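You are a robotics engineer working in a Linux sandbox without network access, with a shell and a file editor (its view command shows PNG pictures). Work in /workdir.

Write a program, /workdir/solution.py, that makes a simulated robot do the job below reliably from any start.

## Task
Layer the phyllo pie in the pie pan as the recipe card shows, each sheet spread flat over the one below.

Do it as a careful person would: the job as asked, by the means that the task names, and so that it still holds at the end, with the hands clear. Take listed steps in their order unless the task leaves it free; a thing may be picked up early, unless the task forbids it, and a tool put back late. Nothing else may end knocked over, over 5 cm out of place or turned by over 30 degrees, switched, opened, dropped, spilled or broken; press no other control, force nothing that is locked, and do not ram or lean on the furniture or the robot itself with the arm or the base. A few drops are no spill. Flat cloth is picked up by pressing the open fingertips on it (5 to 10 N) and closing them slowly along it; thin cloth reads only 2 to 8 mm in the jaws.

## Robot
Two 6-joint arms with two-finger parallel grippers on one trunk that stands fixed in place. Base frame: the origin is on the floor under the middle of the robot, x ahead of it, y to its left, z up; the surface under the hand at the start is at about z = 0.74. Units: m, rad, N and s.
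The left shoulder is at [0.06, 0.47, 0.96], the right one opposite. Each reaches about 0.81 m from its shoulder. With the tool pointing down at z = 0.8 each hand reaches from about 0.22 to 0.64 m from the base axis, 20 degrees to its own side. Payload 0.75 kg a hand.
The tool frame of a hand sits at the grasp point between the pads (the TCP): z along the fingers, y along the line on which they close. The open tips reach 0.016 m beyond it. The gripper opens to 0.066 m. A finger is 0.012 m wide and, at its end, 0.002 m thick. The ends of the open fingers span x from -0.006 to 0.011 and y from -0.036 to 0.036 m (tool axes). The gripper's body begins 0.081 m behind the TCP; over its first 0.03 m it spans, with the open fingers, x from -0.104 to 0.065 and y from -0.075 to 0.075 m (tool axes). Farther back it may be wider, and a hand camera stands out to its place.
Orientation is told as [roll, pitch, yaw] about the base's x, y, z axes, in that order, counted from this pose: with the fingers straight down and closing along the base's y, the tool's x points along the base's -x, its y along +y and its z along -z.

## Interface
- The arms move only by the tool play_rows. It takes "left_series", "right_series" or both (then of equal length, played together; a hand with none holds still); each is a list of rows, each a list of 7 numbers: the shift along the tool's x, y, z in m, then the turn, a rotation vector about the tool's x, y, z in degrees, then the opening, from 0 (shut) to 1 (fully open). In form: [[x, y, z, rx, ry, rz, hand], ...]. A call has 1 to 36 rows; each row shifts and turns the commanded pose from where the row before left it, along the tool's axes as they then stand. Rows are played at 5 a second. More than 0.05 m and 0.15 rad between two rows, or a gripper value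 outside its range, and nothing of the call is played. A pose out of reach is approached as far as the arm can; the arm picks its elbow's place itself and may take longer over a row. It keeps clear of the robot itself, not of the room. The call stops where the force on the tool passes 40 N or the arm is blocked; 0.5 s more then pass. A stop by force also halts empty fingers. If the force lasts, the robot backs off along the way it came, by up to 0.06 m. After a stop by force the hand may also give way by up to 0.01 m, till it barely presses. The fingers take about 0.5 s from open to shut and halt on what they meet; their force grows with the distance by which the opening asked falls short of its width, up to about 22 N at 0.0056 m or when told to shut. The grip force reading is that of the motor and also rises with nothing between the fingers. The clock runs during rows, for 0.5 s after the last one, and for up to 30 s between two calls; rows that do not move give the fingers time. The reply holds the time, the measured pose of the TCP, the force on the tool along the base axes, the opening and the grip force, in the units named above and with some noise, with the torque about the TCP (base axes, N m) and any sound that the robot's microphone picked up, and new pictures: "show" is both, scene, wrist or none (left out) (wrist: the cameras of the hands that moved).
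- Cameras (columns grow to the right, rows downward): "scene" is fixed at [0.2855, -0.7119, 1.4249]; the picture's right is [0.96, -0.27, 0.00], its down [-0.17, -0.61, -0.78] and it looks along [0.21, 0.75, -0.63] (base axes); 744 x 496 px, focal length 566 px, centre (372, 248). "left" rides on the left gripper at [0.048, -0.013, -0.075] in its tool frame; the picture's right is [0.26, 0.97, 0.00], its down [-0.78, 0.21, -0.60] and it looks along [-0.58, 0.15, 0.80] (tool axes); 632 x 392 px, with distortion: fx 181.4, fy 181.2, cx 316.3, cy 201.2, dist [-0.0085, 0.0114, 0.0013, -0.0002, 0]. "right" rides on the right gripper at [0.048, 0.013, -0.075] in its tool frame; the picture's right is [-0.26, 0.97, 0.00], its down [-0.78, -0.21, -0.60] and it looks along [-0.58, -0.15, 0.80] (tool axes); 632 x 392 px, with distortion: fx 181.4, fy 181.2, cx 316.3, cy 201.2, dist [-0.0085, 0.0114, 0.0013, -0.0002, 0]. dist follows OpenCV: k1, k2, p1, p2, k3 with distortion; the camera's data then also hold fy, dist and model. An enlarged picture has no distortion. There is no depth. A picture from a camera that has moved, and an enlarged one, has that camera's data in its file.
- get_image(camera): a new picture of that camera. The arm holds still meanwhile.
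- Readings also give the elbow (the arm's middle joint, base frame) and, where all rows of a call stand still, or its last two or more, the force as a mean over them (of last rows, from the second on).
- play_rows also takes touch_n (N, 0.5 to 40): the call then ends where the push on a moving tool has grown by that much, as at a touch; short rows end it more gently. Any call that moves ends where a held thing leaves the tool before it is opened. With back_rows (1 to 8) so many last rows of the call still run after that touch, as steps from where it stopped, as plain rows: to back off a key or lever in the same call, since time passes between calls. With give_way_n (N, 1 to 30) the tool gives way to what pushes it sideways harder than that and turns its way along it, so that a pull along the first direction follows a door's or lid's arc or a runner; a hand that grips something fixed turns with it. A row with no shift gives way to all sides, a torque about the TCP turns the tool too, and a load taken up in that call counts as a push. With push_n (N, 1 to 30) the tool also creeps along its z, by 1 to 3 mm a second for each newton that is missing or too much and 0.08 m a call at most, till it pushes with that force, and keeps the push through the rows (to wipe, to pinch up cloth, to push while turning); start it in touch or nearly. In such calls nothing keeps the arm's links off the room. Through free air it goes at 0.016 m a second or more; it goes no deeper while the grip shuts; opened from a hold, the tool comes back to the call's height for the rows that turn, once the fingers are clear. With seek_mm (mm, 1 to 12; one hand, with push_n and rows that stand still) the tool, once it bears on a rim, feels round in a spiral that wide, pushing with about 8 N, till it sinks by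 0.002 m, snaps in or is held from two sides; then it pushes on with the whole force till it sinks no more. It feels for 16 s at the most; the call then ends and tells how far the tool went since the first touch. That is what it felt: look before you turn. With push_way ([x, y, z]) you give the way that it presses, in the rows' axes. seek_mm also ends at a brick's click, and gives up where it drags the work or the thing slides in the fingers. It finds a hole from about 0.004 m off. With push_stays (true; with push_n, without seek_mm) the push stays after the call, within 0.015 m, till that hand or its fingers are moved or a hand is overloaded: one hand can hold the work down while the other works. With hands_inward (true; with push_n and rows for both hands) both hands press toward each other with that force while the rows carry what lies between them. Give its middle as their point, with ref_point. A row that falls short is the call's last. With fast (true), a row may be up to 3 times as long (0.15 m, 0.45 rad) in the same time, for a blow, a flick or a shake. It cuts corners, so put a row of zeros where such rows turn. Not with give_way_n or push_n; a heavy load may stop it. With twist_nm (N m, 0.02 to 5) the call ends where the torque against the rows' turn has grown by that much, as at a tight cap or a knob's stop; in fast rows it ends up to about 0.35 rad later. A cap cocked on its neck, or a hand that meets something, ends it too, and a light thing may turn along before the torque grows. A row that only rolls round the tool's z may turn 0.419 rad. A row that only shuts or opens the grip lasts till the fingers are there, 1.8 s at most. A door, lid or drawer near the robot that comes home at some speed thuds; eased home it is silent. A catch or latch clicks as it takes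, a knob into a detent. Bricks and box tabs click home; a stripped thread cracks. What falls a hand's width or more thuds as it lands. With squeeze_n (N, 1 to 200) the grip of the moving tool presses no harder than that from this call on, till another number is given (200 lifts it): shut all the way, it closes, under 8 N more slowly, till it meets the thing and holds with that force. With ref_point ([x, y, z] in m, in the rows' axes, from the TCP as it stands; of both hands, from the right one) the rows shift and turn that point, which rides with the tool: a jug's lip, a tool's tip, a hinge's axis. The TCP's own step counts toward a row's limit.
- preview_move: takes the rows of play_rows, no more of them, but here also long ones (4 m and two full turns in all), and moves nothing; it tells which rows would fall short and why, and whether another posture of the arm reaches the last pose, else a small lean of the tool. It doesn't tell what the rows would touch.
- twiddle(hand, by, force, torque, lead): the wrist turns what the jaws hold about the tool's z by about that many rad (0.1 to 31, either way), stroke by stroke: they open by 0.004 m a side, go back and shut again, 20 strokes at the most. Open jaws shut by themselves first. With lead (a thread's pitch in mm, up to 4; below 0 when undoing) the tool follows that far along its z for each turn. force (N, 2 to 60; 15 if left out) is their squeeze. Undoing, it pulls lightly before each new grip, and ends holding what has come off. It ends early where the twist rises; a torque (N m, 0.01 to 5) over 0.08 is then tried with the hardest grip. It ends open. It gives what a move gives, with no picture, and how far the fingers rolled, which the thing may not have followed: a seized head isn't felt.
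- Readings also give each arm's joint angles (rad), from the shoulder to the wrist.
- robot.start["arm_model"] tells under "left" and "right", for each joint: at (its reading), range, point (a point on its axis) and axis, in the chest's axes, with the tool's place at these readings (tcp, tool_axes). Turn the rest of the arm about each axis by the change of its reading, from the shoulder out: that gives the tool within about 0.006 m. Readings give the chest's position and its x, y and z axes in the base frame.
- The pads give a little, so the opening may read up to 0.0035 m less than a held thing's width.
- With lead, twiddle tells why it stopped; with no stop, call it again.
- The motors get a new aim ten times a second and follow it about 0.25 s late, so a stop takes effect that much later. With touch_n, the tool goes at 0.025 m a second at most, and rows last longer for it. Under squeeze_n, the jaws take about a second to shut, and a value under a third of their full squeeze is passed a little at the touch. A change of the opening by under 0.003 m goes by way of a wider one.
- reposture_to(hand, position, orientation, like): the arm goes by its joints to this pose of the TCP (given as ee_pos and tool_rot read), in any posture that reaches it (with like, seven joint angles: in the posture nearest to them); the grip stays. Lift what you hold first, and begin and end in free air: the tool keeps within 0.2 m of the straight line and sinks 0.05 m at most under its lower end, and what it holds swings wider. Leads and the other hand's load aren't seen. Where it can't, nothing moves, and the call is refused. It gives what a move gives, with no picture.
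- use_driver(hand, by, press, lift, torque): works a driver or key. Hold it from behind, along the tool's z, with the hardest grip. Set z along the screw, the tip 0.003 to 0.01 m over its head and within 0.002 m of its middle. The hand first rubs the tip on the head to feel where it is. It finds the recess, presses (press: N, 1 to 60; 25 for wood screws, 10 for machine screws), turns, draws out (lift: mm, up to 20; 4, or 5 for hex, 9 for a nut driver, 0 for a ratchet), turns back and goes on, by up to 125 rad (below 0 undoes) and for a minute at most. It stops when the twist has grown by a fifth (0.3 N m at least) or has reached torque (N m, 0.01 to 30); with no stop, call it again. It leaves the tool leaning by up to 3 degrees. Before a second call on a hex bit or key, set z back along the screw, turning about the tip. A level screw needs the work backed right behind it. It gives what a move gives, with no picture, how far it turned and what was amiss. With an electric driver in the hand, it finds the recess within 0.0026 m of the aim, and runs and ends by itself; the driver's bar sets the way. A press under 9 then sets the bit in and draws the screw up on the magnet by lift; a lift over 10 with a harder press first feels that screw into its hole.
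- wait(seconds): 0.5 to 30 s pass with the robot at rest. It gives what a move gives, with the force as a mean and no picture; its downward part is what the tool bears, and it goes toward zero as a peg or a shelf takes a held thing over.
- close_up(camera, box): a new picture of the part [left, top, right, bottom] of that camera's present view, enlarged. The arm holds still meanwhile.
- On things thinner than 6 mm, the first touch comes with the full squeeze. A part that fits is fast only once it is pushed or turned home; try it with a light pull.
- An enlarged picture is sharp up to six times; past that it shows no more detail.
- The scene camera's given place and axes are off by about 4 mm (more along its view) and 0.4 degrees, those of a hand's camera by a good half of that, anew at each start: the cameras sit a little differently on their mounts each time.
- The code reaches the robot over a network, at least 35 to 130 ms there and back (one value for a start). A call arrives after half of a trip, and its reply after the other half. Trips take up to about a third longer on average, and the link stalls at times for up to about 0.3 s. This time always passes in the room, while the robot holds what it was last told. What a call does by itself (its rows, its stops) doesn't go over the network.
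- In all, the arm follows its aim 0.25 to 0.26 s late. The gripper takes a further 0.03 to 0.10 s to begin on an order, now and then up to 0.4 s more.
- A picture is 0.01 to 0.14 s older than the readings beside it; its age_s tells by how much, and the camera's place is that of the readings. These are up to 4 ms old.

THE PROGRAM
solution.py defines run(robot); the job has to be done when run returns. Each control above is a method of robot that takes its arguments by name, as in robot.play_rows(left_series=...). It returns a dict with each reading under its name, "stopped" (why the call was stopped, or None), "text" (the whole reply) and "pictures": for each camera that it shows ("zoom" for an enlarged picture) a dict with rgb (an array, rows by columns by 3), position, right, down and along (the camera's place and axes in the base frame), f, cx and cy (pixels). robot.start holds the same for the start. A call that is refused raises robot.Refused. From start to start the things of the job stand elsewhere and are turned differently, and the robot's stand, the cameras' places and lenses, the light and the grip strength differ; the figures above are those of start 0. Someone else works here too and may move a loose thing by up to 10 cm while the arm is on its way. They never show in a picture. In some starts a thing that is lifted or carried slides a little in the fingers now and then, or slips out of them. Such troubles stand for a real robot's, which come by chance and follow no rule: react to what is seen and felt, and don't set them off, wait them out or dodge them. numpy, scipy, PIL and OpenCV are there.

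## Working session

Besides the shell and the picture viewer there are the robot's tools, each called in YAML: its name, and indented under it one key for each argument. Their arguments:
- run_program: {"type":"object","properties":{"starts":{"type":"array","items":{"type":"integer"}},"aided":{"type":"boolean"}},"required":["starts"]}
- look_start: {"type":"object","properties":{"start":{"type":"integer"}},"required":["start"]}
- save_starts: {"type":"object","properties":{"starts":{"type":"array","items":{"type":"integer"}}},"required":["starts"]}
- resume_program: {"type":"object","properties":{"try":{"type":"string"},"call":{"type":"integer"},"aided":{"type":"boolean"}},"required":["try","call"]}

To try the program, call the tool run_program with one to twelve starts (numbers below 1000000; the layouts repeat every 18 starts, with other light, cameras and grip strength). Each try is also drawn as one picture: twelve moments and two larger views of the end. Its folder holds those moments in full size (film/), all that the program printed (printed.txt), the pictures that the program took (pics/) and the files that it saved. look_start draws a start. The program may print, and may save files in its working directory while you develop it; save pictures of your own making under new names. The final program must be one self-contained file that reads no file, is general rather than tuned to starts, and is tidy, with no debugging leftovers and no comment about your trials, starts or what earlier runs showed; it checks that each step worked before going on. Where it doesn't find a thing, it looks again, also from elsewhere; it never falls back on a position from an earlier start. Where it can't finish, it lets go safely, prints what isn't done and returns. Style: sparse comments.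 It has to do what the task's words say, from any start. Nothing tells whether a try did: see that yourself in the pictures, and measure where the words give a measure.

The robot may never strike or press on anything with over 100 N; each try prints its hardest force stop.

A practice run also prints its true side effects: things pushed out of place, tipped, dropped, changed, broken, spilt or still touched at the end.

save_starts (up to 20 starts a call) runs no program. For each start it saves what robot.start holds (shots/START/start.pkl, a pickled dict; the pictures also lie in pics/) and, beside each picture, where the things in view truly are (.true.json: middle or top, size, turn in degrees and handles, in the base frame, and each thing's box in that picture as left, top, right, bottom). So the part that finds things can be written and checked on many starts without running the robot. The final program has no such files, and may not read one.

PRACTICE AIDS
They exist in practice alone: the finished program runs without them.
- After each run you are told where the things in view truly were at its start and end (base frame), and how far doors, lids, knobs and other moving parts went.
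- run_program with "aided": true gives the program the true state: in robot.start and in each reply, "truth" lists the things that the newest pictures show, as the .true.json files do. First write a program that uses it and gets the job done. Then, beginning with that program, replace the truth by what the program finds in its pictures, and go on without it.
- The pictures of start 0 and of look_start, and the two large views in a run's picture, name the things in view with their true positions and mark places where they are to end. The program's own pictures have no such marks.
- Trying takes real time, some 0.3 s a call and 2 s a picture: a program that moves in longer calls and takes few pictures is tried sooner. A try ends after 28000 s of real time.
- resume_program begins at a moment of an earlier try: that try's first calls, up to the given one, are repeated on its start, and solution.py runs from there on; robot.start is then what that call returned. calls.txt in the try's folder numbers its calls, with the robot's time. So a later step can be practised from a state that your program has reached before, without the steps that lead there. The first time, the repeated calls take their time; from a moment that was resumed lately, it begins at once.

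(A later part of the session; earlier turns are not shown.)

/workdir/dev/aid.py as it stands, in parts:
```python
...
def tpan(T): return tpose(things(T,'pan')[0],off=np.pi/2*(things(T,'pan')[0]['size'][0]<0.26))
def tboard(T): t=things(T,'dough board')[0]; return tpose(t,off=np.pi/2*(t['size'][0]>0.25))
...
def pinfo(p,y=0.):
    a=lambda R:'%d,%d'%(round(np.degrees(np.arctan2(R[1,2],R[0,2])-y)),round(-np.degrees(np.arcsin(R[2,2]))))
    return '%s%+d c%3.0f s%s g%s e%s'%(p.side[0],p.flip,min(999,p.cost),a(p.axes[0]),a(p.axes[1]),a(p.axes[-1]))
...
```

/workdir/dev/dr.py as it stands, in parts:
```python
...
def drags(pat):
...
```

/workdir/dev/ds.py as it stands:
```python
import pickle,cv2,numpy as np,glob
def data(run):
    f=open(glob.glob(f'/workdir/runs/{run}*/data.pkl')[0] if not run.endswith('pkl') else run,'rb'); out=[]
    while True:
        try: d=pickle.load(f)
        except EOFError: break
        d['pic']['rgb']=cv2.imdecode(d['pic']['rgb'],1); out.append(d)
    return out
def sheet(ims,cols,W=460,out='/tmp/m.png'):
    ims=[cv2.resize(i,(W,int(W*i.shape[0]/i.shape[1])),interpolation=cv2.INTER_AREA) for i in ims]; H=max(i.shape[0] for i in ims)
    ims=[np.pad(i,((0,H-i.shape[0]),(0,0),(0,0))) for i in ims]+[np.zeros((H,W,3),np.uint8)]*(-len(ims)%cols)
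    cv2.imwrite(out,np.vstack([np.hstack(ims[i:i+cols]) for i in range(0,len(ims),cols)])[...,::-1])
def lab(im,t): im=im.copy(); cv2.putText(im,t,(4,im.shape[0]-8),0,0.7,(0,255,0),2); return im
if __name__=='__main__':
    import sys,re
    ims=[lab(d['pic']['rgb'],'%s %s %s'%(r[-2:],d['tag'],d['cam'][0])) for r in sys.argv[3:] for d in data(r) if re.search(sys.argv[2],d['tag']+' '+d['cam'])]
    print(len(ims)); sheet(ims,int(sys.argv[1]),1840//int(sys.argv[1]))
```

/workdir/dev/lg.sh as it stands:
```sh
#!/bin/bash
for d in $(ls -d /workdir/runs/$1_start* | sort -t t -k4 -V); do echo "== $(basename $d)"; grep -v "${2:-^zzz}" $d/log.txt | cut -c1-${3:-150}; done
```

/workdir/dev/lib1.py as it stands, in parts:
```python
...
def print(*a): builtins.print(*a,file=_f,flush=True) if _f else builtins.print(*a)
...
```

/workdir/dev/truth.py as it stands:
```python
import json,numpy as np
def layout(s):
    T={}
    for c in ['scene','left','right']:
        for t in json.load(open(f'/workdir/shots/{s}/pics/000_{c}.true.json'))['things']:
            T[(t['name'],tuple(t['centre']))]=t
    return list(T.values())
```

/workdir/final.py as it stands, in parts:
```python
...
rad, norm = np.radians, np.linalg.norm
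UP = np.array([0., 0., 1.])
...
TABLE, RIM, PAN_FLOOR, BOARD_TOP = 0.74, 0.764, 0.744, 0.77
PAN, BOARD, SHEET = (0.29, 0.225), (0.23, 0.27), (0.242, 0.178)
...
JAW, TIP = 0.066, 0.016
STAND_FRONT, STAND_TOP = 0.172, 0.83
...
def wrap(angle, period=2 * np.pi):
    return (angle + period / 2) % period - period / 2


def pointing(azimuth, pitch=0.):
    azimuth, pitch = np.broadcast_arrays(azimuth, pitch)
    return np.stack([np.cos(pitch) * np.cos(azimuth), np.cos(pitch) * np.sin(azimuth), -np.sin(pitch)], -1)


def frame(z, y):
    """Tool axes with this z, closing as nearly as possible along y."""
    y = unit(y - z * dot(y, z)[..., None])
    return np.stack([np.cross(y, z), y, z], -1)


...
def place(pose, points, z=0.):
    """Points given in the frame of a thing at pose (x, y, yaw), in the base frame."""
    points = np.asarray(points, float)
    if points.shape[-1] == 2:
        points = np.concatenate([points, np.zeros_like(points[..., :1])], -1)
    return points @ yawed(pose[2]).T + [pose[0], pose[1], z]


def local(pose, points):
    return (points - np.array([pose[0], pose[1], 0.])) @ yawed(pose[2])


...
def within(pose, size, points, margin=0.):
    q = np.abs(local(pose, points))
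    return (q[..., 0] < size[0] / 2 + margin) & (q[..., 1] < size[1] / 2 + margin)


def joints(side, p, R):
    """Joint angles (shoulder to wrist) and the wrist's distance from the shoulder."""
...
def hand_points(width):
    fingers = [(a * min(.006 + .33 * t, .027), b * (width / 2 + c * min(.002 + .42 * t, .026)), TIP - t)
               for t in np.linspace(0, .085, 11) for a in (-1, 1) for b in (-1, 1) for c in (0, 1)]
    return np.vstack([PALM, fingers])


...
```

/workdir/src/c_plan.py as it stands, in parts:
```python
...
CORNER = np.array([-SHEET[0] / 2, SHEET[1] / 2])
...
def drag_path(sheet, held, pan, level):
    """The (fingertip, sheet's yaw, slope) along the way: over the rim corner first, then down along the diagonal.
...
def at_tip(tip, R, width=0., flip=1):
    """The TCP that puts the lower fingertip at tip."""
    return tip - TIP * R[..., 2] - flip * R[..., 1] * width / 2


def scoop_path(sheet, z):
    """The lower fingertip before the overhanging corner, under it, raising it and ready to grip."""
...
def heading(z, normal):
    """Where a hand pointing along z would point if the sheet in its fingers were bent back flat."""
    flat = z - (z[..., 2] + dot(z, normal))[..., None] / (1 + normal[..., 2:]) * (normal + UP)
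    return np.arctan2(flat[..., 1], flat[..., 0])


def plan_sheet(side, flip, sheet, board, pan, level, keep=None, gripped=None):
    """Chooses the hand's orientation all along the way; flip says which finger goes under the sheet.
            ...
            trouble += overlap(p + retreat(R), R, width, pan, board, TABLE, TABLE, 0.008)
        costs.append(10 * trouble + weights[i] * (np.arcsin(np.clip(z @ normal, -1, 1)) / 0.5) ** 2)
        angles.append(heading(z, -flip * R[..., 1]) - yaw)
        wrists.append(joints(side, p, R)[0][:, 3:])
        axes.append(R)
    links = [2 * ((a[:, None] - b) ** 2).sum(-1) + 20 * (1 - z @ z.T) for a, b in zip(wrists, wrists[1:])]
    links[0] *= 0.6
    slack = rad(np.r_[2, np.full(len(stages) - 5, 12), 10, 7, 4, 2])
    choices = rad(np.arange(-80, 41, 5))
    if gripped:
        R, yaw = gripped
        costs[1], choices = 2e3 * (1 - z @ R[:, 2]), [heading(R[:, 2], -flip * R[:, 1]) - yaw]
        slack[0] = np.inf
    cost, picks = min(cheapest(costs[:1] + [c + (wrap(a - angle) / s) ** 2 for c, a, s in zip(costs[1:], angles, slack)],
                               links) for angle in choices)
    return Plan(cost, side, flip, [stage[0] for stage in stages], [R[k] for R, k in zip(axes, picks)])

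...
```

```bash
cd /workdir; dev/lg.sh 038 '^room\|^butter t[0-9.]* c.*PUT\|^feta t[0-9.]* c.*PUT\|The pie' 170
```

```text
== 038_start36
sheet r+1 c  8 s14,40 g-2,40 e22,40 sw-2 w1.4-1.4 => open 1.00 short 0 mid 7,5 yaw 5 z [0 0 0 0] f1.00
sheet r+1 c  3 s-18,40 g-2,40 e14,35 sw2 w1.7-1.7 => open 1.00 short 0 mid 0,-5 yaw 1 z [0 0 0 1] f1.00
sheet r+1 c  4 s-10,40 g-2,40 e14,35 sw0 w1.4-1.5 => open 0.98 short -14 mid -7,14 yaw 2 z [32  0  3  0] f1.00
end t 234 1.00 7,5 5 | 1.00 -2,-5 1 | 0.98 -7,14 2
== 038_start37
sheet l+1 c 13 s-34,58 g-66,51 e-50,45 sw-4 w1.6-1.2 => open 1.00 short -1 mid 17,-9 yaw -1 z [0 0 0 6] f1.00
sheet l+1 c  8 s-74,45 g-82,35 e-74,35 sw-1 w1.3-1.3 => open 1.00 short -2 mid 1,-3 yaw -2 z [8 0 1 2] f1.00
sheet l+1 c  6 s-74,40 g-82,35 e-74,35 sw0 w1.2-1.2 => open 1.00 short -1 mid 3,-11 yaw -3 z [29  1  0 18] f1.00
end t 246 1.00 17,-9 -1 | 1.00 0,-2 -2 | 1.00 3,-11 -3
== 038_start38
sheet r+1 c  6 s-2,45 g-2,40 e14,40 sw0 w1.5-1.5 => open 1.00 short -7 mid 6,-8 yaw -2 z [30  0  0  0] f1.00
sheet r+1 c  8 s-26,40 g-18,35 e6,45 sw1 w1.9-1.9 => open 1.00 short -2 mid 11,0 yaw 3 z [21  0  0  0] f1.00
sheet r+1 c  6 s-26,35 g-18,35 e6,40 sw0 w1.6-1.6 => open 1.00 short -3 mid 11,4 yaw 5 z [32  3  0  0] f1.00
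end t 229 1.00 6,-6 -2 | 1.00 11,-2 4 | 1.00 11,4 5
== 038_start39
sheet r+1 c  7 s-18,40 g-10,40 e-26,40 sw0 w1.5-1.5 => open 1.00 short -5 mid 18,5 yaw 6 z [ 6  0 21  0] f1.00
   look b OK sup 0.49 err 11,-8,0 pan 1,2,-0 rest [-0.1  0.2  0.1] [1 2 0]
sheet r+1 c  7 s-18,40 g-10,40 e-26,35 sw-2 w1.5-1.5 => open 1.00 short -3 mid 13,1 yaw 4 z [10  1 10  3] f1.00
sheet r+1 c  8 s-18,40 g-10,40 e-26,35 sw0 w1.6-1.6 => open 1.00 short -3 mid 10,3 yaw 5 z [13  1  9  2] f1.00
end t 239 1.00 21,5 3 | 1.00 13,0 3 | 1.00 10,3 5
== 038_start40
sheet l+1 c 11 s-66,51 g-74,45 e-82,40 sw0 w1.2-1.2 => open 1.00 short -6 mid 1,7 yaw 4 z [24  0  0  0] f1.00
sheet l+1 c 10 s-66,45 g-74,45 e-82,40 sw0 w1.4-1.4 => open 1.00 short -4 mid 1,1 yaw 2 z [22  1  0  0] f1.00
sheet l+1 c 13 s-66,40 g-66,40 e-74,40 sw-1 w1.3-1.3 => open 1.00 short -2 mid -6,-3 yaw -2 z [16  0  0  1] f1.00
end t 245 1.00 0,8 3 | 1.00 1,1 1 | 1.00 -6,-3 -2
== 038_start41
sheet r+1 c 56 s-90,58 g46,73 e14,40 sw-5 w1.4-1.4 => open 1.00 short -1 mid 13,-2 yaw 3 z [4 1 0 0] f1.00
sheet r+1 c 47 s-82,58 g-34,73 e-26,40 sw-8 w1.1-1.0 => open 1.00 short -6 mid -2,-12 yaw -3 z [20  1  0  1] f1.00
sheet r+1 c 48 s-82,58 g-26,73 e-26,35 sw-4 w1.3-1.3 => open 1.00 short -2 mid 6,6 yaw 5 z [21  2  5  0] f1.00
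end t 240 1.00 17,-3 0 | 1.00 -4,-13 -4 | 1.00 6,6 5
== 038_start42
sheet r+1 c 22 s14,35 g14,35 e54,58 sw0 w1.5-1.1 => open 1.00 short 0 mid -2,-1 yaw 1 z [4 0 0 0] f1.00
sheet l+1 c 11 s-42,51 g-66,40 e-42,45 sw0 w1.5-1.5 => open 1.00 short -1 mid 5,9 yaw 4 z [10  1  0  7] f1.00
sheet l+1 c 17 s-50,40 g-66,35 e-42,45 sw0 w1.3-1.3 => open 1.00 short -2 mid 6,4 yaw 4 z [17  6  0  5] f1.00
end t 232 1.00 -2,-1 1 | 1.00 5,9 5 | 1.00 6,4 4
== 038_start45
sheet l-1 c 10 s-2,45 g6,35 e22,40 sw0 w1.8-1.7 => open 1.00 short 0 mid 0,2 yaw 2 z [2 0 0 0] f1.00
sheet l+1 c  7 s-66,40 g-74,40 e-58,35 sw0 w1.7-1.7 => open 1.00 short -1 mid -1,-5 yaw -3 z [5 0 0 0] f1.00
sheet l+1 c  7 s-66,40 g-74,40 e-58,40 sw-4 w1.5-1.5 => open 1.00 short -3 mid 9,10 yaw 5 z [23  1  0  7] f1.00
end t 233 1.00 0,2 2 | 1.00 -2,-7 -3 | 1.00 9,10 5
== 038_start46
sheet l-1 c  6 s-10,40 g6,30 e22,40 sw0 w1.0-1.0 => open 1.00 short 0 mid 7,2 yaw 5 z [2 0 0 0] f1.00
sheet l-1 c  5 s-10,35 g-2,30 e14,40 sw0 w1.0-1.0 => open 1.00 short -1 mid 7,5 yaw 4 z [2 3 1 1] f1.00
sheet l+1 c  8 s-58,35 g-58,35 e-42,35 sw-2 w1.4-1.4 => open 1.00 short -1 mid 4,-1 yaw 0 z [27  1  5  0] f1.00
end t 247 1.00 6,3 5 | 1.00 7,6 4 | 1.00 4,-1 0
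== 038_start48
sheet l-1 c 28 s6,51 g30,35 e62,58 sw0 w1.7-1.7 => open 1.00 short -2 mid 11,1 yaw 7 z [ 0  0 11  0] f1.00
sheet l+1 c 11 s-66,58 g-74,45 e-58,35 sw0 w1.5-0.9 => open 1.00 short -1 mid -1,-8 yaw -3 z [2 0 0 1] f1.00
  OUTLOOK 1
sheet l+1 c  8 s-66,40 g-66,40 e-50,35 sw2 w1.2-1.2 => open 1.00 short -1 mid 5,0 yaw 0 z [11  1  3  3] f1.00
end t 266 1.00 11,1 7 | 1.00 -2,-9 -4 | 1.00 5,0 0
== 038_start51
sheet l+1 c 44 s-90,51 g-90,40 e-98,40 sw-6 w1.3-1.3 => open 1.00 short -1 mid 8,-1 yaw 1 z [13  0  0  0] f1.00
   look b BAD sup 0.18 err -51,36,12 pan -4,6,-0 rest [ 0.2 -0.1 -0.1] [1 1 0]
butter t19 MISSED w 65.6
  OUTLOOK 1
  OUTLOOK 1
  OUTLOOK 1
sheet r+1 c 77 s-74,58 g22,58 e6,45 sw4 w1.5-1.2 => open 0.65 short -179 mid 30,47 yaw 25 z [17 14  2 23] f1.00
   MSG 160 38close  right hand out of reach, approached as far as the arm can: row 21 (row 21: the arm would meet the robot's body; short by 0.005 m and 0.0 rad)
   MSG 161 38close  right hand out of reach, approached as far as the arm can: row 5 (row 5: the arm would meet the robot's body; short by 0.004 m and 0.0 rad)
sheet MISSED
  OUTLOOK 1
   MSG 176 42close  right hand out of reach, approached as far as the arm can: row 21 (row 21: the arm would meet the robot's body; short by 0.005 m and 0.0 rad)
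   MSG 177 42close  right hand out of reach, approached as far as the arm can: row 5 (row 5: the arm would meet the robot's body; short by 0.004 m and 0.0 rad)
sheet MISSED
  OUTLOOK 2
   MSG 192 46close  right hand out of reach, approached as far as the arm can: row 21 (row 21: the arm would meet the robot's body; short by 0.005 m and 0.0 rad)
   MSG 193 46close  right hand out of reach, approached as far as the arm can: row 5 (row 5: the arm would meet the robot's body; short by 0.004 m and 0.0 rad)
sheet MISSED
  OUTLOOK 3
   MSG 208 50close  right hand out of reach, approached as far as the arm can: row 18 (row 18: the arm would meet the robot's body; short by 0.004 m and 0.0 rad)
   MSG 209 50close  right hand out of reach, approached as far as the arm can: row 5 (row 5: the arm would meet the robot's body; short by 0.005 m and 0.0 rad)
sheet MISSED
   look s BAD sup 0.47 err -8,3,-1 pan 0,4,-1 rest [-0.1  0.1  0. ] [-1  1  0]
sheet MISSED
Stopped: cannot get hold of the sheet. Not done: sheet.
end t 325 1.00 10,-1 3 | 0.64 30,46 21 | 1.00 18,-374 21
== 038_start53
sheet r+1 c  5 s-34,51 g-26,45 e-26,45 sw0 w1.6-1.6 => open 1.00 short 0 mid 12,-2 yaw 3 z [3 0 0 0] f1.00
sheet r+1 c  8 s-42,45 g-34,40 e-34,51 sw0 w1.3-1.3 => open 1.00 short -1 mid 6,-1 yaw 2 z [10  1  1  1] f1.00
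   MSG 126 29close stopped in row 7 (left hand): the held thing left the tool; the commanded pose is now the measured one stopped in row 7 (left hand): the held thing lef
feta t7 MISSED w 26.4
  OUTLOOK 1
  OUTLOOK 1
sheet r+1 c  8 s-42,45 g-34,40 e-34,51 sw2 w1.8-1.3 => open 1.00 short -2 mid 7,2 yaw 7 z [15  7  3  0] f1.00
end t 271 1.00 12,-2 3 | 1.00 6,-2 2 | 1.00 7,2 7
```

View /workdir/runs/038_start51/film.png

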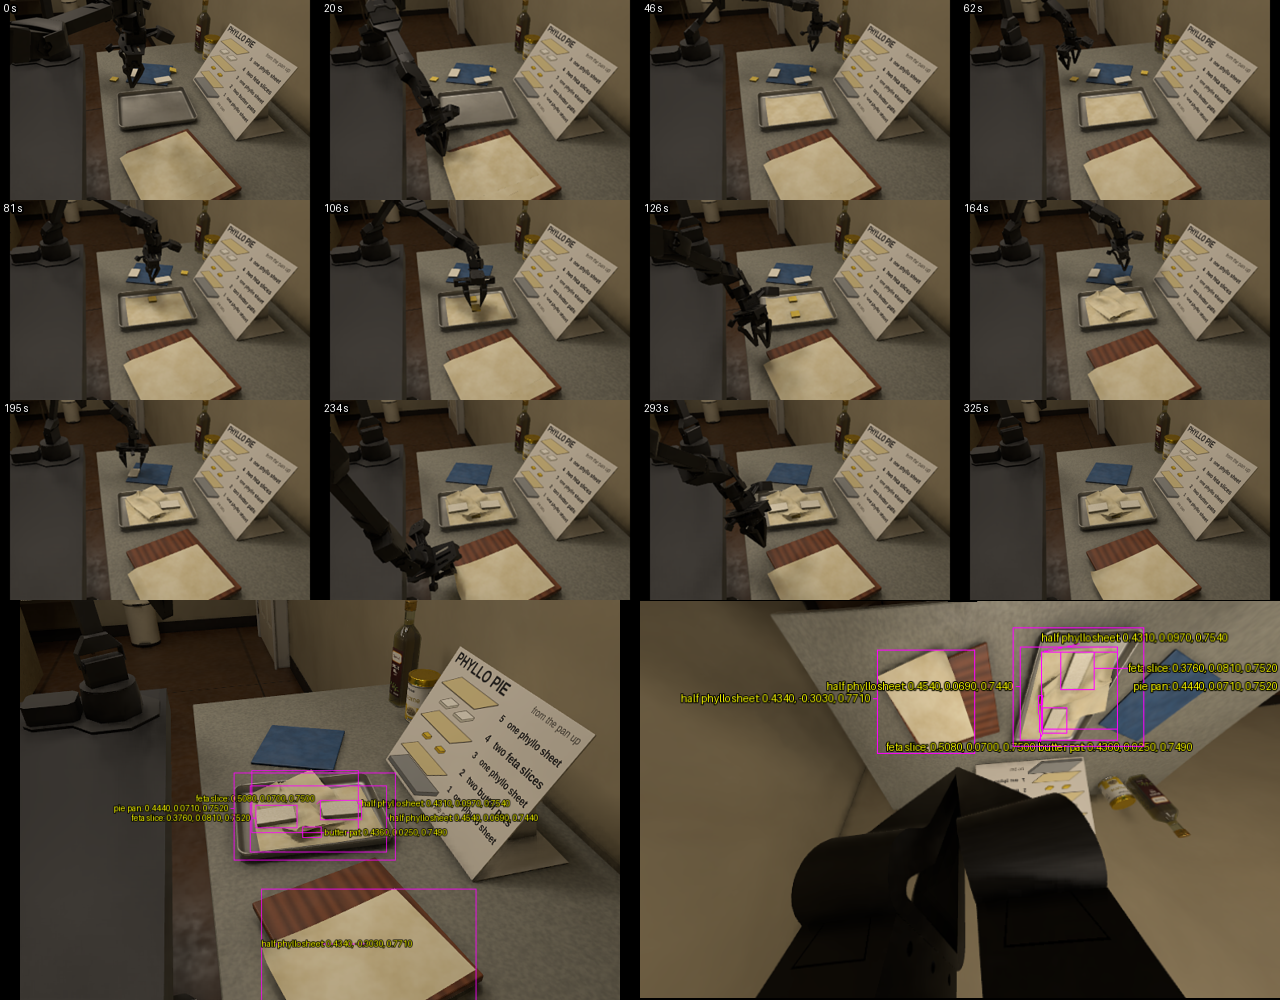

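```bash
cd /workdir; export OMP_NUM_THREADS=1 OPENBLAS_NUM_THREADS=1; cat > /tmp/a.py <<'E'
exec(open('/workdir/dev/dr.py').read().split("if __name__")[0])
np.set_printoptions(linewidth=200,suppress=True)
for run in ('037_start51','038_start51'):
  d=drags(run)[1]; pan=tpan(d['T']); print(run,pinfo(d['plan'],d['board'][2]))
  print([ (round(np.degrees(np.arctan2(R[1,2],R[0,2]))),round(-np.degrees(np.arcsin(R[2,2])))) for R in d['plan'].axes])
  for r in d['rec']:
    print((local(pan,r['tip'])*1e3-[0,0,744]).round().astype(int),'w%.1f'%(r['w']*1e3),None if r['K'] is None else (local(pan,r['K'])*1e3-[0,0,744]).round().astype(int).tolist())
E
python /tmp/a.py; ls runs/038_start51/pics | wc -l; grep -n "drag" runs/038_start51/rows.txt | sed -n 14,30p | cut -c1-220; cat dev/v2.py
```

```text
037_start51 r+1 c 47 s-74,58 g62,65 e14,40
[(-61, 58), (75, 65), (59, 65), (35, 58), (19, 51), (11, 45), (11, 40), (11, 35), (11, 30), (19, 30), (27, 30), (27, 30), (27, 30), (27, 35), (27, 40)]
[-123 -299   42] w1.4 [[-125, -289, 59], [-89, -456, 28], [143, -386, 26], [92, -216, 26]]
[  32 -117  137] w1.2 [[34, -107, 154], [-76, -188, 48], [92, -353, 27], [194, -211, 22]]
[  4  29 129] w1.2 [[-1, 37, 145], [-64, -54, 13], [145, -165, -4], [194, -8, 47]]
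[-69  80  70] w1.2 [[-76, 88, 84], [-96, -58, 3], [139, -81, 7], [156, 95, 19]]
[-99  78  36] w1.2 [[-106, 86, 51], [-107, -75, 6], [133, -68, 1], [128, 107, 9]]
[-121   56   52] w19.6 [[-107, 102, 19], [-109, -72, 15], [132, -70, 1], [129, 107, 7]]
[-123   60  156] w19.6 [[-107, 102, 18], [-109, -72, 15], [132, -70, 1], [129, 107, 7]]
038_start51 r+1 c 77 s-74,58 g22,58 e6,45
[(-61, 58), (35, 58), (11, 45), (-5, 45), (-13, 45), (-13, 45), (-5, 45), (3, 45), (11, 45), (11, 45), (11, 45), (19, 45), (19, 45), (19, 45), (19, 45)]
[-124 -296   41] w1.5 [[-134, -288, 61], [-91, -452, 33], [137, -368, 27], [74, -201, 26]]
[  26 -119  136] w1.2 [[26, -101, 156], [-84, -201, 61], [124, -313, 26], [195, -154, -4]]
[ -3  24 125] w1.2 [[-8, 38, 145], [-81, -86, 44], [146, -112, 20], [153, 66, 29]]
[-71  70  64] w1.2 [[-82, 82, 82], [-76, -80, 23], [126, 8, 1], [29, 153, 15]]
[-101   67   25] w1.2 [[-113, 79, 41], [-10, -9, 80], [100, -16, 2], [21, 139, 22]]
[-125   52   45] w19.3 [[-44, 108, 17], [44, -41, 14], [100, -16, 2], [20, 139, 23]]
[-126   56  149] w19.3 [[-44, 108, 17], [44, -41, 14], [100, -16, 2], [20, 139, 23]]
150
exec(open('/workdir/dev/dr.py').read().split("if __name__")[0])
ims=[]
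for a in sys.argv[1:]:
    run,tag=a.split('/'); D=data(run); n=int(run.split('start')[1]); P=[d for d in D if d['tag'].startswith(tag) and 'survey' in d['tag']][:2]
    for d in P:
        v=view(d,{}); pan=tpan(world(D,0,n)); c=v.project(place(pan,[(0,0)],RIM))[0].astype(int)
        im=np.pad(d['pic']['rgb'],((100,100),(100,100),(0,0)))[c[1]+100-60:c[1]+100+60,c[0]+100-55:c[0]+100+55]
        ims.append(lab(cv2.resize(im,None,fx=2,fy=2,interpolation=cv2.INTER_CUBIC),a[9:]))
mont(ims,min(6,len(ims)),220)
```

```bash
cd /workdir; export OMP_NUM_THREADS=1 OPENBLAS_NUM_THREADS=1; cat dev/off.py; cat > dev/t23.py <<'E'
exec(open('/workdir/dev/off.py').read())
np.set_printoptions(linewidth=220,suppress=True)
def parts(side,p,R,width,pan,board,lv):
    P=p+hand_points(width)@R.T; q,far=joints(side,p,R)
    tab=(TABLE+0.005-P[:,2]).max(); m=within(pan,PAN,P,0.006)&~within(pan,PAN,P,-0.02); rim=(RIM+0.006-P[m,2]).max(initial=-.1)
    m=within(board,BOARD,P,0.002); b=(BOARD_TOP+0.004-P[m,2]).max(initial=-.1); m=P[:,2]<STAND_TOP+0.035; x=P[m,0].min()
    return far,np.degrees(q),tab,rim,b,x
for n,i in [tuple(map(int,a.split('/'))) for a in sys.argv[1:]]:
    T=layout(n); pan,board=tpan(T),tboard(T); s=np.r_[place(board,(-0.019,0.035-0.035*i))[:2],board[2]]; print('L',n,i,'A',place(s,CORNER).round(3))
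    for flip in(1,-1):
      for skew in(-60,-75,-90,-105):
        o=[]
        for pitch in(30,37,45,52):
            z=pointing(s[2]+rad(skew),rad(pitch)); R=frame(z,-flip*UP); b,u=(at_tip(t,R,JAW,flip) for t in scoop_path(s,z)[:2])
            A=parts('left',b,R,JAW,pan,board,0.75); B=parts('left',u,R,JAW,pan,board,0.75)
            o.append('%d: far%.0f q2 %.0f tab%+.0f rim%+.0f bd%+.0f x%.0f'%(pitch,B[0]*1e3,B[1][1],*(max(A[k],B[k])*1e3 for k in(2,3,4)),min(A[5],B[5])*1e3))
        print(flip,skew,' | '.join(o))
E
python dev/t23.py 15/0 15/1 15/2 5/0 5/1 5/2
```

```text
import sys,time,re
sys.path.insert(0,'/workdir/dev')
for _f in('src/a_core.py','src/b_see.py','src/c_plan.py','dev/aid.py'): exec(open('/workdir/'+_f).read())
from ds import data,sheet as mont,lab
from truth import layout
np.set_printoptions(precision=1,suppress=True,linewidth=200)
import types
def FakeArm(side,read): return Arm(types.SimpleNamespace(start=read),side)
def view(d,arms): a=arms.get(d['cam']) or arms.setdefault(d['cam'],FakeArm(d['cam'],d['read'])); a.reply=d['read']; return View(d['pic'],a)
def overlay(v,shapes,k=1):
    im=cv2.resize(np.uint8(v.rgb),None,fx=k,fy=k,interpolation=cv2.INTER_CUBIC)
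    for s in shapes:
        uv=v.project(place(s.pose,s.rim(v.eye()[0])[0]))
        for x in uv[(abs(uv)<2000).all(1)]: cv2.circle(im,tuple(np.int32((x*k-.5)*8)),5,{'sheet':(255,0,255),'board':(0,255,255),'pan':(255,0,0)}.get(s.kind,(0,255,0)),-1,cv2.LINE_AA,3)
    return im
def world(D,i,n):
    T={}
    for j,d in sorted(enumerate(D),key=lambda x:-abs(x[0]-i)):
        for name in {t['name'] for t in d['truth']}:
            new=[t for t in d['truth'] if t['name']==name]
            if len(new)>=len(T.get(name,[])): T[name]=new
    for t in layout(n%18):
        if t['name'] not in T: T[t['name']]=[t]
    return sum(T.values(),[])
def perr(a,b,per=np.pi): return '%d,%d,%.1f'%(round((a[0]-b[0])*1e3),round((a[1]-b[1])*1e3),np.degrees(wrap(a[2]-b[2],per)))
def tshapes(T):
    T=[t for t in T if 'centre' in t]
    board=Shape('board',tboard(T)); mat=Shape('mat',tpose(things(T,'filling board')[0])); pan=Shape('pan',tpan(T))
    F=[Shape(k,tpose(t,off=np.pi/2),mat) for k in('butter','feta') for t in things(T,k) if not within(pan.pose,PAN,np.array(t['centre']))]
    return [board,mat,pan]+F
def truefix(v,S,reaches=(12,6,3,3)):
    for s in S: s.doubt=s.doubt*1e-4
    v.doubt=v.doubt*np.repeat([1,2],3); v.supports=None; fit([v],S,reaches)
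L 15 0 A [ 0.3 -0.2  0. ]
1 -60 30: far544 q2 60 tab-7 rim-45 bd-37 x123 | 37: far556 q2 61 tab-5 rim-54 bd-30 x151 | 45: far574 q2 64 tab-3 rim-62 bd-22 x167 | 52: far591 q2 68 tab-2 rim-69 bd-15 x175
1 -75 30: far530 q2 58 tab-7 rim-45 bd-37 x163 | 37: far544 q2 58 tab-5 rim-54 bd-30 x176 | 45: far564 q2 61 tab-3 rim-62 bd-22 x181 | 52: far583 q2 65 tab-2 rim-69 bd-15 x186
1 -90 30: far529 q2 57 tab-7 rim-45 bd+19 x197 | 37: far543 q2 58 tab-5 rim-54 bd+17 x199 | 45: far563 q2 61 tab-3 rim-73 bd+6 x201 | 52: far583 q2 65 tab-2 rim-92 bd+6 x204
1 -105 30: far542 q2 60 tab-7 rim+2 bd+20 x225 | 37: far555 q2 61 tab-5 rim-9 bd+20 x225 | 45: far572 q2 63 tab-3 rim-32 bd+19 x224 | 52: far590 q2 68 tab-2 rim-100 bd+18 x224
-1 -60 30: far544 q2 60 tab-7 rim-100 bd-37 x90 | 37: far556 q2 61 tab-5 rim-100 bd-30 x97 | 45: far574 q2 64 tab-3 rim-100 bd-22 x108 | 52: far591 q2 68 tab-2 rim-100 bd-15 x124
-1 -75 30: far530 q2 58 tab-7 rim-100 bd-37 x108 | 37: far544 q2 58 tab-5 rim-100 bd-30 x113 | 45: far564 q2 61 tab-3 rim-100 bd-22 x120 | 52: far583 q2 65 tab-2 rim-100 bd-15 x131
-1 -90 30: far529 q2 57 tab-7 rim-100 bd+19 x138 | 37: far543 q2 58 tab-5 rim-64 bd+17 x140 | 45: far563 q2 61 tab-3 rim-88 bd+6 x144 | 52: far583 q2 65 tab-2 rim-100 bd+6 x149
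-1 -105 30: far542 q2 60 tab-7 rim+2 bd+20 x174 | 37: far555 q2 61 tab-5 rim-9 bd+20 x173 | 45: far572 q2 63 tab-3 rim-32 bd+19 x173 | 52: far590 q2 68 tab-2 rim-100 bd+18 x173
L 15 1 A [ 0.3 -0.2  0. ]
1 -60 30: far579 q2 69 tab-7 rim-67 bd-37 x131 | 37: far591 q2 71 tab-5 rim-85 bd-30 x159 | 45: far609 q2 81 tab-3 rim-100 bd-22 x175 | 52: far626 q2 80 tab-2 rim-100 bd-15 x182
1 -75 30: far565 q2 65 tab-7 rim-52 bd-9 x171 | 37: far579 q2 67 tab-5 rim-72 bd-13 x184 | 45: far599 q2 73 tab-3 rim-94 bd-12 x189 | 52: far618 q2 80 tab-2 rim-100 bd-14 x194
1 -90 30: far563 q2 65 tab-7 rim-60 bd+19 x205 | 37: far578 q2 67 tab-5 rim-81 bd+17 x207 | 45: far598 q2 73 tab-3 rim-100 bd+15 x209 | 52: far618 q2 80 tab-2 rim-100 bd+14 x212
1 -105 30: far576 q2 68 tab-7 rim-70 bd+22 x233 | 37: far589 q2 70 tab-5 rim-95 bd+24 x233 | 45: far607 q2 81 tab-3 rim-100 bd+26 x232 | 52: far625 q2 80 tab-2 rim-100 bd+27 x232
-1 -60 30: far579 q2 69 tab-7 rim-100 bd-37 x98 | 37: far591 q2 71 tab-5 rim-100 bd-30 x105 | 45: far609 q2 81 tab-3 rim-100 bd-22 x115 | 52: far626 q2 80 tab-2 rim-100 bd-15 x132
-1 -75 30: far565 q2 65 tab-7 rim-100 bd-9 x116 | 37: far579 q2 67 tab-5 rim-100 bd-13 x121 | 45: far599 q2 73 tab-3 rim-100 bd-12 x128 | 52: far618 q2 80 tab-2 rim-100 bd-14 x139
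-1 -90 30: far563 q2 65 tab-7 rim-100 bd+19 x146 | 37: far578 q2 67 tab-5 rim-100 bd+17 x148 | 45: far598 q2 73 tab-3 rim-100 bd+15 x151 | 52: far618 q2 80 tab-2 rim-100 bd+14 x157
-1 -105 30: far576 q2 68 tab-7 rim-70 bd+22 x182 | 37: far589 q2 70 tab-5 rim-95 bd+24 x181 | 45: far607 q2 81 tab-3 rim-100 bd+26 x181 | 52: far625 q2 80 tab-2 rim-100 bd+27 x181
L 15 2 A [ 0.3 -0.2  0. ]
1 -60 30: far614 q2 84 tab-7 rim-100 bd-37 x138 | 37: far626 q2 82 tab-5 rim-100 bd-30 x167 | 45: far644 q2 81 tab-3 rim-100 bd-22 x183 | 52: far661 q2 80 tab-2 rim-100 bd-15 x190
1 -75 30: far599 q2 77 tab-7 rim-100 bd-9 x179 | 37: far614 q2 83 tab-5 rim-100 bd-13 x192 | 45: far633 q2 81 tab-3 rim-100 bd-12 x197 | 52: far653 q2 80 tab-2 rim-100 bd-14 x202
1 -90 30: far598 q2 76 tab-7 rim-100 bd+19 x213 | 37: far613 q2 83 tab-5 rim-100 bd+17 x215 | 45: far633 q2 81 tab-3 rim-100 bd+15 x217 | 52: far652 q2 80 tab-2 rim-100 bd+14 x220
1 -105 30: far610 q2 84 tab-7 rim-87 bd+22 x241 | 37: far623 q2 82 tab-5 rim-100 bd+24 x241 | 45: far641 q2 81 tab-3 rim-100 bd+26 x240 | 52: far659 q2 80 tab-2 rim-100 bd+27 x240
-1 -60 30: far614 q2 84 tab-7 rim-100 bd-31 x105 | 37: far626 q2 82 tab-5 rim-100 bd-30 x113 | 45: far644 q2 81 tab-3 rim-100 bd-22 x123 | 52: far661 q2 80 tab-2 rim-100 bd-15 x140
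-1 -75 30: far599 q2 77 tab-7 rim-100 bd-9 x124 | 37: far614 q2 83 tab-5 rim-100 bd-13 x129 | 45: far633 q2 81 tab-3 rim-100 bd-12 x136 | 52: far653 q2 80 tab-2 rim-100 bd-14 x147
-1 -90 30: far598 q2 76 tab-7 rim-100 bd+19 x153 | 37: far613 q2 83 tab-5 rim-100 bd+17 x156 | 45: far633 q2 81 tab-3 rim-100 bd+15 x159 | 52: far652 q2 80 tab-2 rim-100 bd+14 x165
-1 -105 30: far610 q2 84 tab-7 rim-87 bd+22 x190 | 37: far623 q2 82 tab-5 rim-100 bd+24 x189 | 45: far641 q2 81 tab-3 rim-100 bd+26 x189 | 52: far659 q2 80 tab-2 rim-100 bd+27 x189
L 5 0 A [ 0.3 -0.2  0. ]
1 -60 30: far565 q2 65 tab-7 rim-45 bd-37 x135 | 37: far579 q2 67 tab-5 rim-54 bd-30 x154 | 45: far598 q2 73 tab-3 rim-62 bd-22 x160 | 52: far617 q2 80 tab-2 rim-69 bd-15 x165
1 -75 30: far559 q2 64 tab-7 rim-45 bd-37 x173 | 37: far574 q2 65 tab-5 rim-54 bd-30 x175 | 45: far594 q2 71 tab-3 rim-62 bd-22 x179 | 52: far614 q2 80 tab-2 rim-69 bd-15 x182
1 -90 30: far567 q2 65 tab-7 rim-45 bd+19 x203 | 37: far581 q2 67 tab-5 rim-54 bd+17 x203 | 45: far600 q2 74 tab-3 rim-62 bd+6 x203 | 52: far619 q2 80 tab-2 rim-69 bd+6 x204
1 -105 30: far587 q2 71 tab-7 rim+5 bd+20 x218 | 37: far598 q2 75 tab-5 rim-2 bd+20 x216 | 45: far614 q2 81 tab-3 rim-15 bd+19 x213 | 52: far631 q2 80 tab-2 rim-29 bd+18 x210
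-1 -60 30: far565 q2 65 tab-7 rim-100 bd-37 x85 | 37: far579 q2 67 tab-5 rim-100 bd-30 x91 | 45: far598 q2 73 tab-3 rim-100 bd-22 x99 | 52: far617 q2 80 tab-2 rim-100 bd-15 x111
-1 -75 30: far559 q2 64 tab-7 rim-100 bd-37 x112 | 37: far574 q2 65 tab-5 rim-79 bd-30 x115 | 45: far594 q2 71 tab-3 rim-78 bd-22 x120 | 52: far614 q2 80 tab-2 rim-62 bd-15 x127
-1 -90 30: far567 q2 65 tab-7 rim-35 bd+19 x149 | 37: far581 q2 67 tab-5 rim-41 bd+17 x150 | 45: far600 q2 74 tab-3 rim-47 bd+6 x150 | 52: far619 q2 80 tab-2 rim-52 bd+6 x151
-1 -105 30: far587 q2 71 tab-7 rim+5 bd+20 x171 | 37: far598 q2 75 tab-5 rim-2 bd+20 x169 | 45: far614 q2 81 tab-3 rim-15 bd+19 x168 | 52: far631 q2 80 tab-2 rim-29 bd+18 x166
L 5 1 A [ 0.3 -0.2  0. ]
1 -60 30: far600 q2 77 tab-7 rim-45 bd-37 x136 | 37: far613 q2 83 tab-5 rim-54 bd-30 x155 | 45: far632 q2 81 tab-3 rim-62 bd-22 x161 | 52: far651 q2 80 tab-2 rim-69 bd-15 x167
1 -75 30: far593 q2 74 tab-7 rim-45 bd-9 x174 | 37: far608 q2 83 tab-5 rim-54 bd-13 x177 | 45: far628 q2 81 tab-3 rim-62 bd-12 x180 | 52: far648 q2 80 tab-2 rim-69 bd-14 x183
1 -90 30: far600 q2 77 tab-7 rim-45 bd+19 x204 | 37: far614 q2 83 tab-5 rim-54 bd+17 x204 | 45: far633 q2 81 tab-3 rim-62 bd+15 x205 | 52: far652 q2 80 tab-2 rim-69 bd+14 x205
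1 -105 30: far619 q2 84 tab-7 rim+9 bd+22 x219 | 37: far631 q2 82 tab-5 rim-0 bd+24 x217 | 45: far647 q2 81 tab-3 rim-9 bd+26 x214 | 52: far664 q2 80 tab-2 rim-22 bd+27 x212
-1 -60 30: far600 q2 77 tab-7 rim-100 bd-37 x86 | 37: far613 q2 83 tab-5 rim-100 bd-30 x92 | 45: far632 q2 81 tab-3 rim-100 bd-22 x100 | 52: far651 q2 80 tab-2 rim-100 bd-15 x113
-1 -75 30: far593 q2 74 tab-7 rim-100 bd-9 x113 | 37: far608 q2 83 tab-5 rim-100 bd-13 x117 | 45: far628 q2 81 tab-3 rim-100 bd-12 x121 | 52: far648 q2 80 tab-2 rim-100 bd-14 x128
-1 -90 30: far600 q2 77 tab-7 rim-35 bd+19 x151 | 37: far614 q2 83 tab-5 rim-41 bd+17 x151 | 45: far633 q2 81 tab-3 rim-47 bd+15 x152 | 52: far652 q2 80 tab-2 rim-52 bd+14 x152
-1 -105 30: far619 q2 84 tab-7 rim+9 bd+22 x173 | 37: far631 q2 82 tab-5 rim-0 bd+24 x170 | 45: far647 q2 81 tab-3 rim-9 bd+26 x169 | 52: far664 q2 80 tab-2 rim-22 bd+27 x167
L 5 2 A [ 0.3 -0.3  0. ]
1 -60 30: far634 q2 84 tab-7 rim-45 bd-37 x137 | 37: far648 q2 82 tab-5 rim-54 bd-30 x156 | 45: far667 q2 81 tab-3 rim-62 bd-22 x162 | 52: far686 q2 79 tab-2 rim-79 bd-15 x168
1 -75 30: far627 q2 84 tab-7 rim-45 bd-9 x175 | 37: far642 q2 82 tab-5 rim-54 bd-13 x178 | 45: far662 q2 81 tab-3 rim-62 bd-12 x181 | 52: far682 q2 80 tab-2 rim-69 bd-14 x184
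1 -90 30: far633 q2 84 tab-7 rim-45 bd+19 x205 | 37: far647 q2 82 tab-5 rim-54 bd+17 x205 | 45: far667 q2 81 tab-3 rim-73 bd+15 x206 | 52: far686 q2 79 tab-2 rim-92 bd+14 x206
1 -105 30: far652 q2 84 tab-7 rim+9 bd+22 x220 | 37: far664 q2 82 tab-5 rim-0 bd+24 x218 | 45: far680 q2 81 tab-3 rim-11 bd+26 x215 | 52: far697 q2 79 tab-2 rim-32 bd+27 x213
-1 -60 30: far634 q2 84 tab-7 rim-100 bd-31 x87 | 37: far648 q2 82 tab-5 rim-100 bd-30 x93 | 45: far667 q2 81 tab-3 rim-100 bd-22 x101 | 52: far686 q2 79 tab-2 rim-100 bd-15 x114
-1 -75 30: far627 q2 84 tab-7 rim-100 bd-9 x114 | 37: far642 q2 82 tab-5 rim-100 bd-13 x118 | 45: far662 q2 81 tab-3 rim-100 bd-12 x122 | 52: far682 q2 80 tab-2 rim-100 bd-14 x129
-1 -90 30: far633 q2 84 tab-7 rim-41 bd+19 x152 | 37: far647 q2 82 tab-5 rim-55 bd+17 x152 | 45: far667 q2 81 tab-3 rim-100 bd+15 x153 | 52: far686 q2 79 tab-2 rim-100 bd+14 x154
-1 -105 30: far652 q2 84 tab-7 rim+9 bd+22 x174 | 37: far664 q2 82 tab-5 rim-0 bd+24 x171 | 45: far680 q2 81 tab-3 rim-11 bd+26 x171 | 52: far697 q2 79 tab-2 rim-32 bd+27 x168
```

```bash
cd /workdir; sed -n 150,166p runs/038_start51/calls.txt | cut -c1-160; grep -n "^15[5-9] \|^16[0-3] " runs/038_start51/rows.txt | cut -c1-330; cat dev/dbg.py
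```

```text
150 218.9 s get_image
151 219.5 s get_image
152 219.6 s get_image
153 222.2 s reposture_to
154 224.2 s play_rows
155 224.3 s get_image
156 225.7 s play_rows
157 225.8 s get_image
158 227.3 s play_rows
159 228.9 s play_rows
160 233.7 s play_rows
161 235.3 s play_rows
162 237.3 s play_rows
163 238.2 s reposture_to
164 239.0 s play_rows
165 241.8 s reposture_to
166 242.8 s play_rows
95:156 37close r 3 t225.7 p [ 286 -215  812] F [0 1 3] w 65.9 gf 0.0 ask 1.00 
97:158 38close r 3 t227.3 p [ 285 -215  781] F [-2 -4  2] w 65.9 gf 0.1 ask 1.00 
98:159 38close r 5 t228.9 p [ 306 -246  781] F [ 1  4 -4] w 65.9 gf 0.0 ask 1.00 
99:160 38close r 21 t233.7 p [ 293 -255  798] F [1 0 2] w 1.0 gf 31.4 ask 0.00 right hand out of reach, approached as far as the arm can: row 21 (row 21: the arm would meet the robot's body; short by 0.005 m and 0.0 rad)
100:161 38close r 6 t235.3 p [ 282 -265  812] F [ 2  3 -2] w 19.9 gf 0.0 ask 0.30 right hand out of reach, approached as far as the arm can: row 5 (row 5: the arm would meet the robot's body; short by 0.004 m and 0.0 rad)
101:162 38close r 7 t237.3 p [ 288 -260  921] F [ 1  0 -2] w 19.9 gf 0.1 ask 0.30 


import builtins, pickle
np.set_printoptions(precision=4, suppress=True, linewidth=170)
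_log=open('log.txt','w')
_calls=open('rows.txt','w')
def log(*a): builtins.print(*a,file=_log,flush=True)
class Tap:
    def __init__(s,r):
        s.r=r; s.recent=[]; s.start=r.start; s.Refused=r.Refused; s.tag='start'; s.n=0; s.T=[]; s.f=open('data.pkl','wb'); s.keep(r.start); s.last=r.start
    def keep(s,rep):
        if rep.get('pictures'):
            s.T=rep.get('truth',[]); s.recent=s.recent[-3:]+[s.T]
            for k,c in rep['pictures'].items():
                pickle.dump(dict(tag=s.tag,cam=k,n=s.n,pic={**c,'rgb':cv2.imencode('.png',c['rgb'])[1]},truth=s.T,read={a:b for a,b in s.last.items() if a not in('pictures','truth','text')} if s.n else {a:b for a,b in rep.items() if a not in('pictures','truth','text')}),s.f); s.f.flush()
    def __getattr__(s,k):
        def f(**kw):
            s.n+=1; rep=getattr(s.r,k)(**kw)
            if 'left_ee_pos' in rep: s.last=rep
            s.keep(rep)
            ex=[l for l in rep.get('text','').split('\n') if l and not l.startswith(('left_','right_','chest','clock','left joints','right joints','pictures','truth','stops so far'))]
            if k in('play_rows','reposture_to') and (rep.get('stopped') or ex and 'as was asked' not in ex[0]): log('   MSG',s.n,s.tag,(str(rep.get('stopped') or '')+' '+' | '.join(ex))[:170])
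            if k=='play_rows':
                h='left' if 'left_series' in kw else 'right'
                builtins.print(s.n,s.tag,h[0],len(kw[h+'_series']),'t%.1f'%rep['clock'],'p',(np.array(rep[h+'_ee_pos'])*1e3).round().astype(int),'F',np.round(rep[h+'_ft_force']).astype(int),'w %.1f gf %.1f'%(rep[h+'_width']*1e3,rep[h+'_grasp_force']),'ask %.2f'%kw[h+'_series'][-1][6],' | '.join(ex)[:200] if ex and 'as was asked' not in ex[0] or len(ex)>1 else '',file=_calls,flush=True)
            return rep
        return f
def showk(t,pan):
    K=local(pan,np.array(t['own_corners']))-0.744*UP; d=K[3]-K[0]+K[2]-K[1]
    e=min(norm(K[i]-K[j])*1e3-n for i,j,n in ((0,1,178),(2,3,178),(0,3,242),(1,2,242),(0,2,300),(1,3,300)))
    return 'open %.2f short %d mid %d,%d yaw %d z %s'%(t['lies_open'],e,*(K.mean(0)[:2]*1e3).round(),round(np.degrees(np.arctan2(d[1],d[0]))),(K[:,2]*1e3).round().astype(int))
```

```bash
cd /workdir; export OMP_NUM_THREADS=1 OPENBLAS_NUM_THREADS=1; cat > dev/t24.py <<'E'
exec(open('/workdir/dev/off.py').read())
src=open('/workdir/src/c_plan.py').read()
src=src.replace("choices = rad(np.arange(-80, 41, 5))","choices = [rad(ANG)]")
if len(sys.argv)>1 and '=' in sys.argv[1]:
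    a,b=sys.argv.pop(1).split('=>'); assert a in src; src=src.replace(a,b)
exec(src)
for n,i in [tuple(map(int,a.split('/'))) for a in sys.argv[1:]]:
    T=layout(n); pan,board=tpan(T),tboard(T); s=np.r_[place(board,(-0.019,0.035-0.035*i))[:2],board[2]]; lv=PAN_FLOOR+0.005*i; print('L',n,i)
    st=drag_path(s,CORNER+(0.018,-0.016),pan,lv)
    for ANG in range(-35,36,5):
        P=plan_sheet('right',1,s,board,pan,lv)
        if P.cost>90: continue
        h=np.degrees([wrap(heading(R[:,2],-P.flip*R[:,1])-x[1]) for R,x in zip(P.axes[1:],st)]).round().astype(int)
        print(ANG,pinfo(P,s[2]),h[[0,3,6,9,11,12,13]],'jaw dir %d slope %d'%(np.degrees(np.arctan2(-P.axes[1][1,1],-P.axes[1][0,1])-s[2]),np.degrees(np.arccos(-P.axes[1][2,1]))))
E
python dev/t24.py 'full(len(stages) - 5, 12), 10, 7, 4, 2]=>full(len(stages) - 5, 12), 10, 7, 4, 2]' 15/1 15/2 5/0 5/2
```

```text
L 15 1
0 r+1 c 60 s-74,51 g14,51 e6,45 [ 0  0  8  1  4  8 10] jaw dir -21 slope 56
5 r+1 c 43 s-74,51 g14,51 e6,45 [ 0  6 11  2  4  8 10] jaw dir -21 slope 56
10 r+1 c 38 s-74,51 g22,51 e6,40 [ 6 14 14  9 10 12 12] jaw dir -17 slope 58
15 r+1 c 55 s-74,51 g22,51 e6,40 [ 6 17 16 11 12 14 12] jaw dir -17 slope 58
20 r+1 c 59 s-66,58 g62,65 e14,35 [18 21 20 18 19 21 21] jaw dir -4 slope 79
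25 r+1 c 68 s-66,58 g70,65 e22,35 [22 26 27 20 21 23 28] jaw dir -1 slope 81
30 r+1 c 72 s-66,58 g86,65 e22,35 [28 31 33 27 28 30 28] jaw dir 3 slope 86
35 r+1 c 77 s-66,58 g70,58 e30,35 [33 31 33 31 33 35 35] jaw dir 4 slope 75
L 15 2
0 r+1 c 59 s-66,51 g6,45 e6,45 [-4  1 11  2  4  8 10] jaw dir -25 slope 49
5 r+1 c 40 s-66,51 g14,45 e6,45 [ 2  8 14  2  4  8 10] jaw dir -22 slope 51
10 r+1 c 43 s-66,51 g14,45 e6,40 [ 2 10 16  9 10 12 12] jaw dir -22 slope 51
15 r+1 c 59 s-58,58 g54,65 e6,40 [14 14 17 11 12 14 12] jaw dir -7 slope 77
20 r+1 c 60 s-58,58 g62,65 e14,35 [18 21 20 18 19 21 21] jaw dir -4 slope 79
25 r+1 c 68 s-58,58 g78,65 e22,35 [25 26 27 20 21 23 28] jaw dir 0 slope 84
30 r+1 c 72 s-58,58 g62,58 e22,35 [28 31 33 27 28 30 28] jaw dir 0 slope 73
35 r+1 c 77 s-58,58 g70,58 e30,35 [33 31 33 31 33 35 35] jaw dir 4 slope 75
L 5 0
-35 r+1 c 37 s-82,58 g-34,73 e-34,58 [-35 -35 -20 -29 -28 -28 -33] jaw dir -35 slope 73
-30 r+1 c 28 s-82,58 g-26,73 e-26,40 [-32 -30 -20 -29 -28 -27 -26] jaw dir -33 slope 73
-25 r+1 c 25 s-82,58 g-10,73 e-26,40 [-24 -25 -20 -29 -28 -27 -26] jaw dir -29 slope 73
-20 r+1 c 25 s-82,58 g-2,73 e-18,40 [-21 -20 -20 -23 -22 -21 -20] jaw dir -28 slope 74
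-15 r+1 c 28 s-82,58 g6,73 e-10,40 [-17 -15 -15 -17 -15 -15 -14] jaw dir -26 slope 75
-10 r+1 c 32 s-82,58 g22,73 e-2,40 [-10  -9  -8 -12  -9  -8  -7] jaw dir -22 slope 77
-5 r+1 c 35 s-82,58 g30,73 e-2,40 [-7 -4 -2 -5 -3 -7 -7] jaw dir -20 slope 78
0 r+1 c 40 s-82,58 g46,73 e6,40 [-1  1  0 -3 -2 -1 -1] jaw dir -16 slope 81
5 r+1 c 48 s-82,58 g54,73 e14,40 [1 6 8 3 5 6 6] jaw dir -14 slope 83
10 r+1 c 59 s-82,58 g38,65 e22,40 [ 6 10 14 10 11 13 13] jaw dir -13 slope 73
15 r+1 c 67 s-82,58 g62,65 e22,40 [18 10 18 12 13 14 13] jaw dir -4 slope 79
20 r+1 c 67 s-82,58 g62,65 e30,40 [18 22 21 18 20 22 20] jaw dir -4 slope 79
25 r+1 c 74 s-82,58 g78,65 e38,40 [25 22 27 21 22 23 26] jaw dir 0 slope 84
30 r+1 c 84 s-82,58 g86,65 e38,40 [28 22 30 25 29 29 26] jaw dir 3 slope 86
L 5 2
-35 r+1 c 44 s-82,58 g-34,73 e-34,51 [-35 -35 -20 -29 -28 -28 -33] jaw dir -35 slope 73
-30 r+1 c 35 s-82,58 g-26,73 e-26,40 [-32 -30 -20 -29 -28 -27 -26] jaw dir -33 slope 73
-25 r+1 c 32 s-82,58 g-10,73 e-26,40 [-24 -25 -20 -29 -28 -27 -26] jaw dir -29 slope 73
-20 r+1 c 32 s-82,58 g-2,73 e-18,35 [-21 -20 -20 -23 -22 -21 -19] jaw dir -28 slope 74
-15 r+1 c 35 s-82,58 g6,73 e-10,40 [-17 -15 -15 -17 -15 -15 -14] jaw dir -26 slope 75
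-10 r+1 c 40 s-82,58 g22,73 e-10,35 [-10  -9  -8 -12  -9  -8 -13] jaw dir -22 slope 77
-5 r+1 c 43 s-82,58 g30,73 e-2,35 [-7 -4 -2 -5 -3 -7 -6] jaw dir -20 slope 78
0 r+1 c 51 s-82,58 g38,73 e6,35 [-4  1  0 -3 -2 -1  1] jaw dir -18 slope 80
5 r+1 c 60 s-82,58 g54,73 e14,40 [1 6 6 3 5 6 6] jaw dir -14 slope 83
10 r+1 c 68 s-82,58 g78,73 e14,35 [ 6  6 12 10 11  8  8] jaw dir -10 slope 89
15 r+1 c 71 s-82,58 g54,65 e22,35 [14 14 18 12 13 14 15] jaw dir -7 slope 77
20 r+1 c 76 s-82,58 g62,65 e30,35 [18 14 21 18 20 22 22] jaw dir -4 slope 79
25 r+1 c 83 s-82,58 g78,65 e30,35 [25 18 24 18 22 23 22] jaw dir 0 slope 84
30 r+1 c 89 s-82,58 g86,65 e38,35 [28 18 27 25 29 31 29] jaw dir 3 slope 86
```

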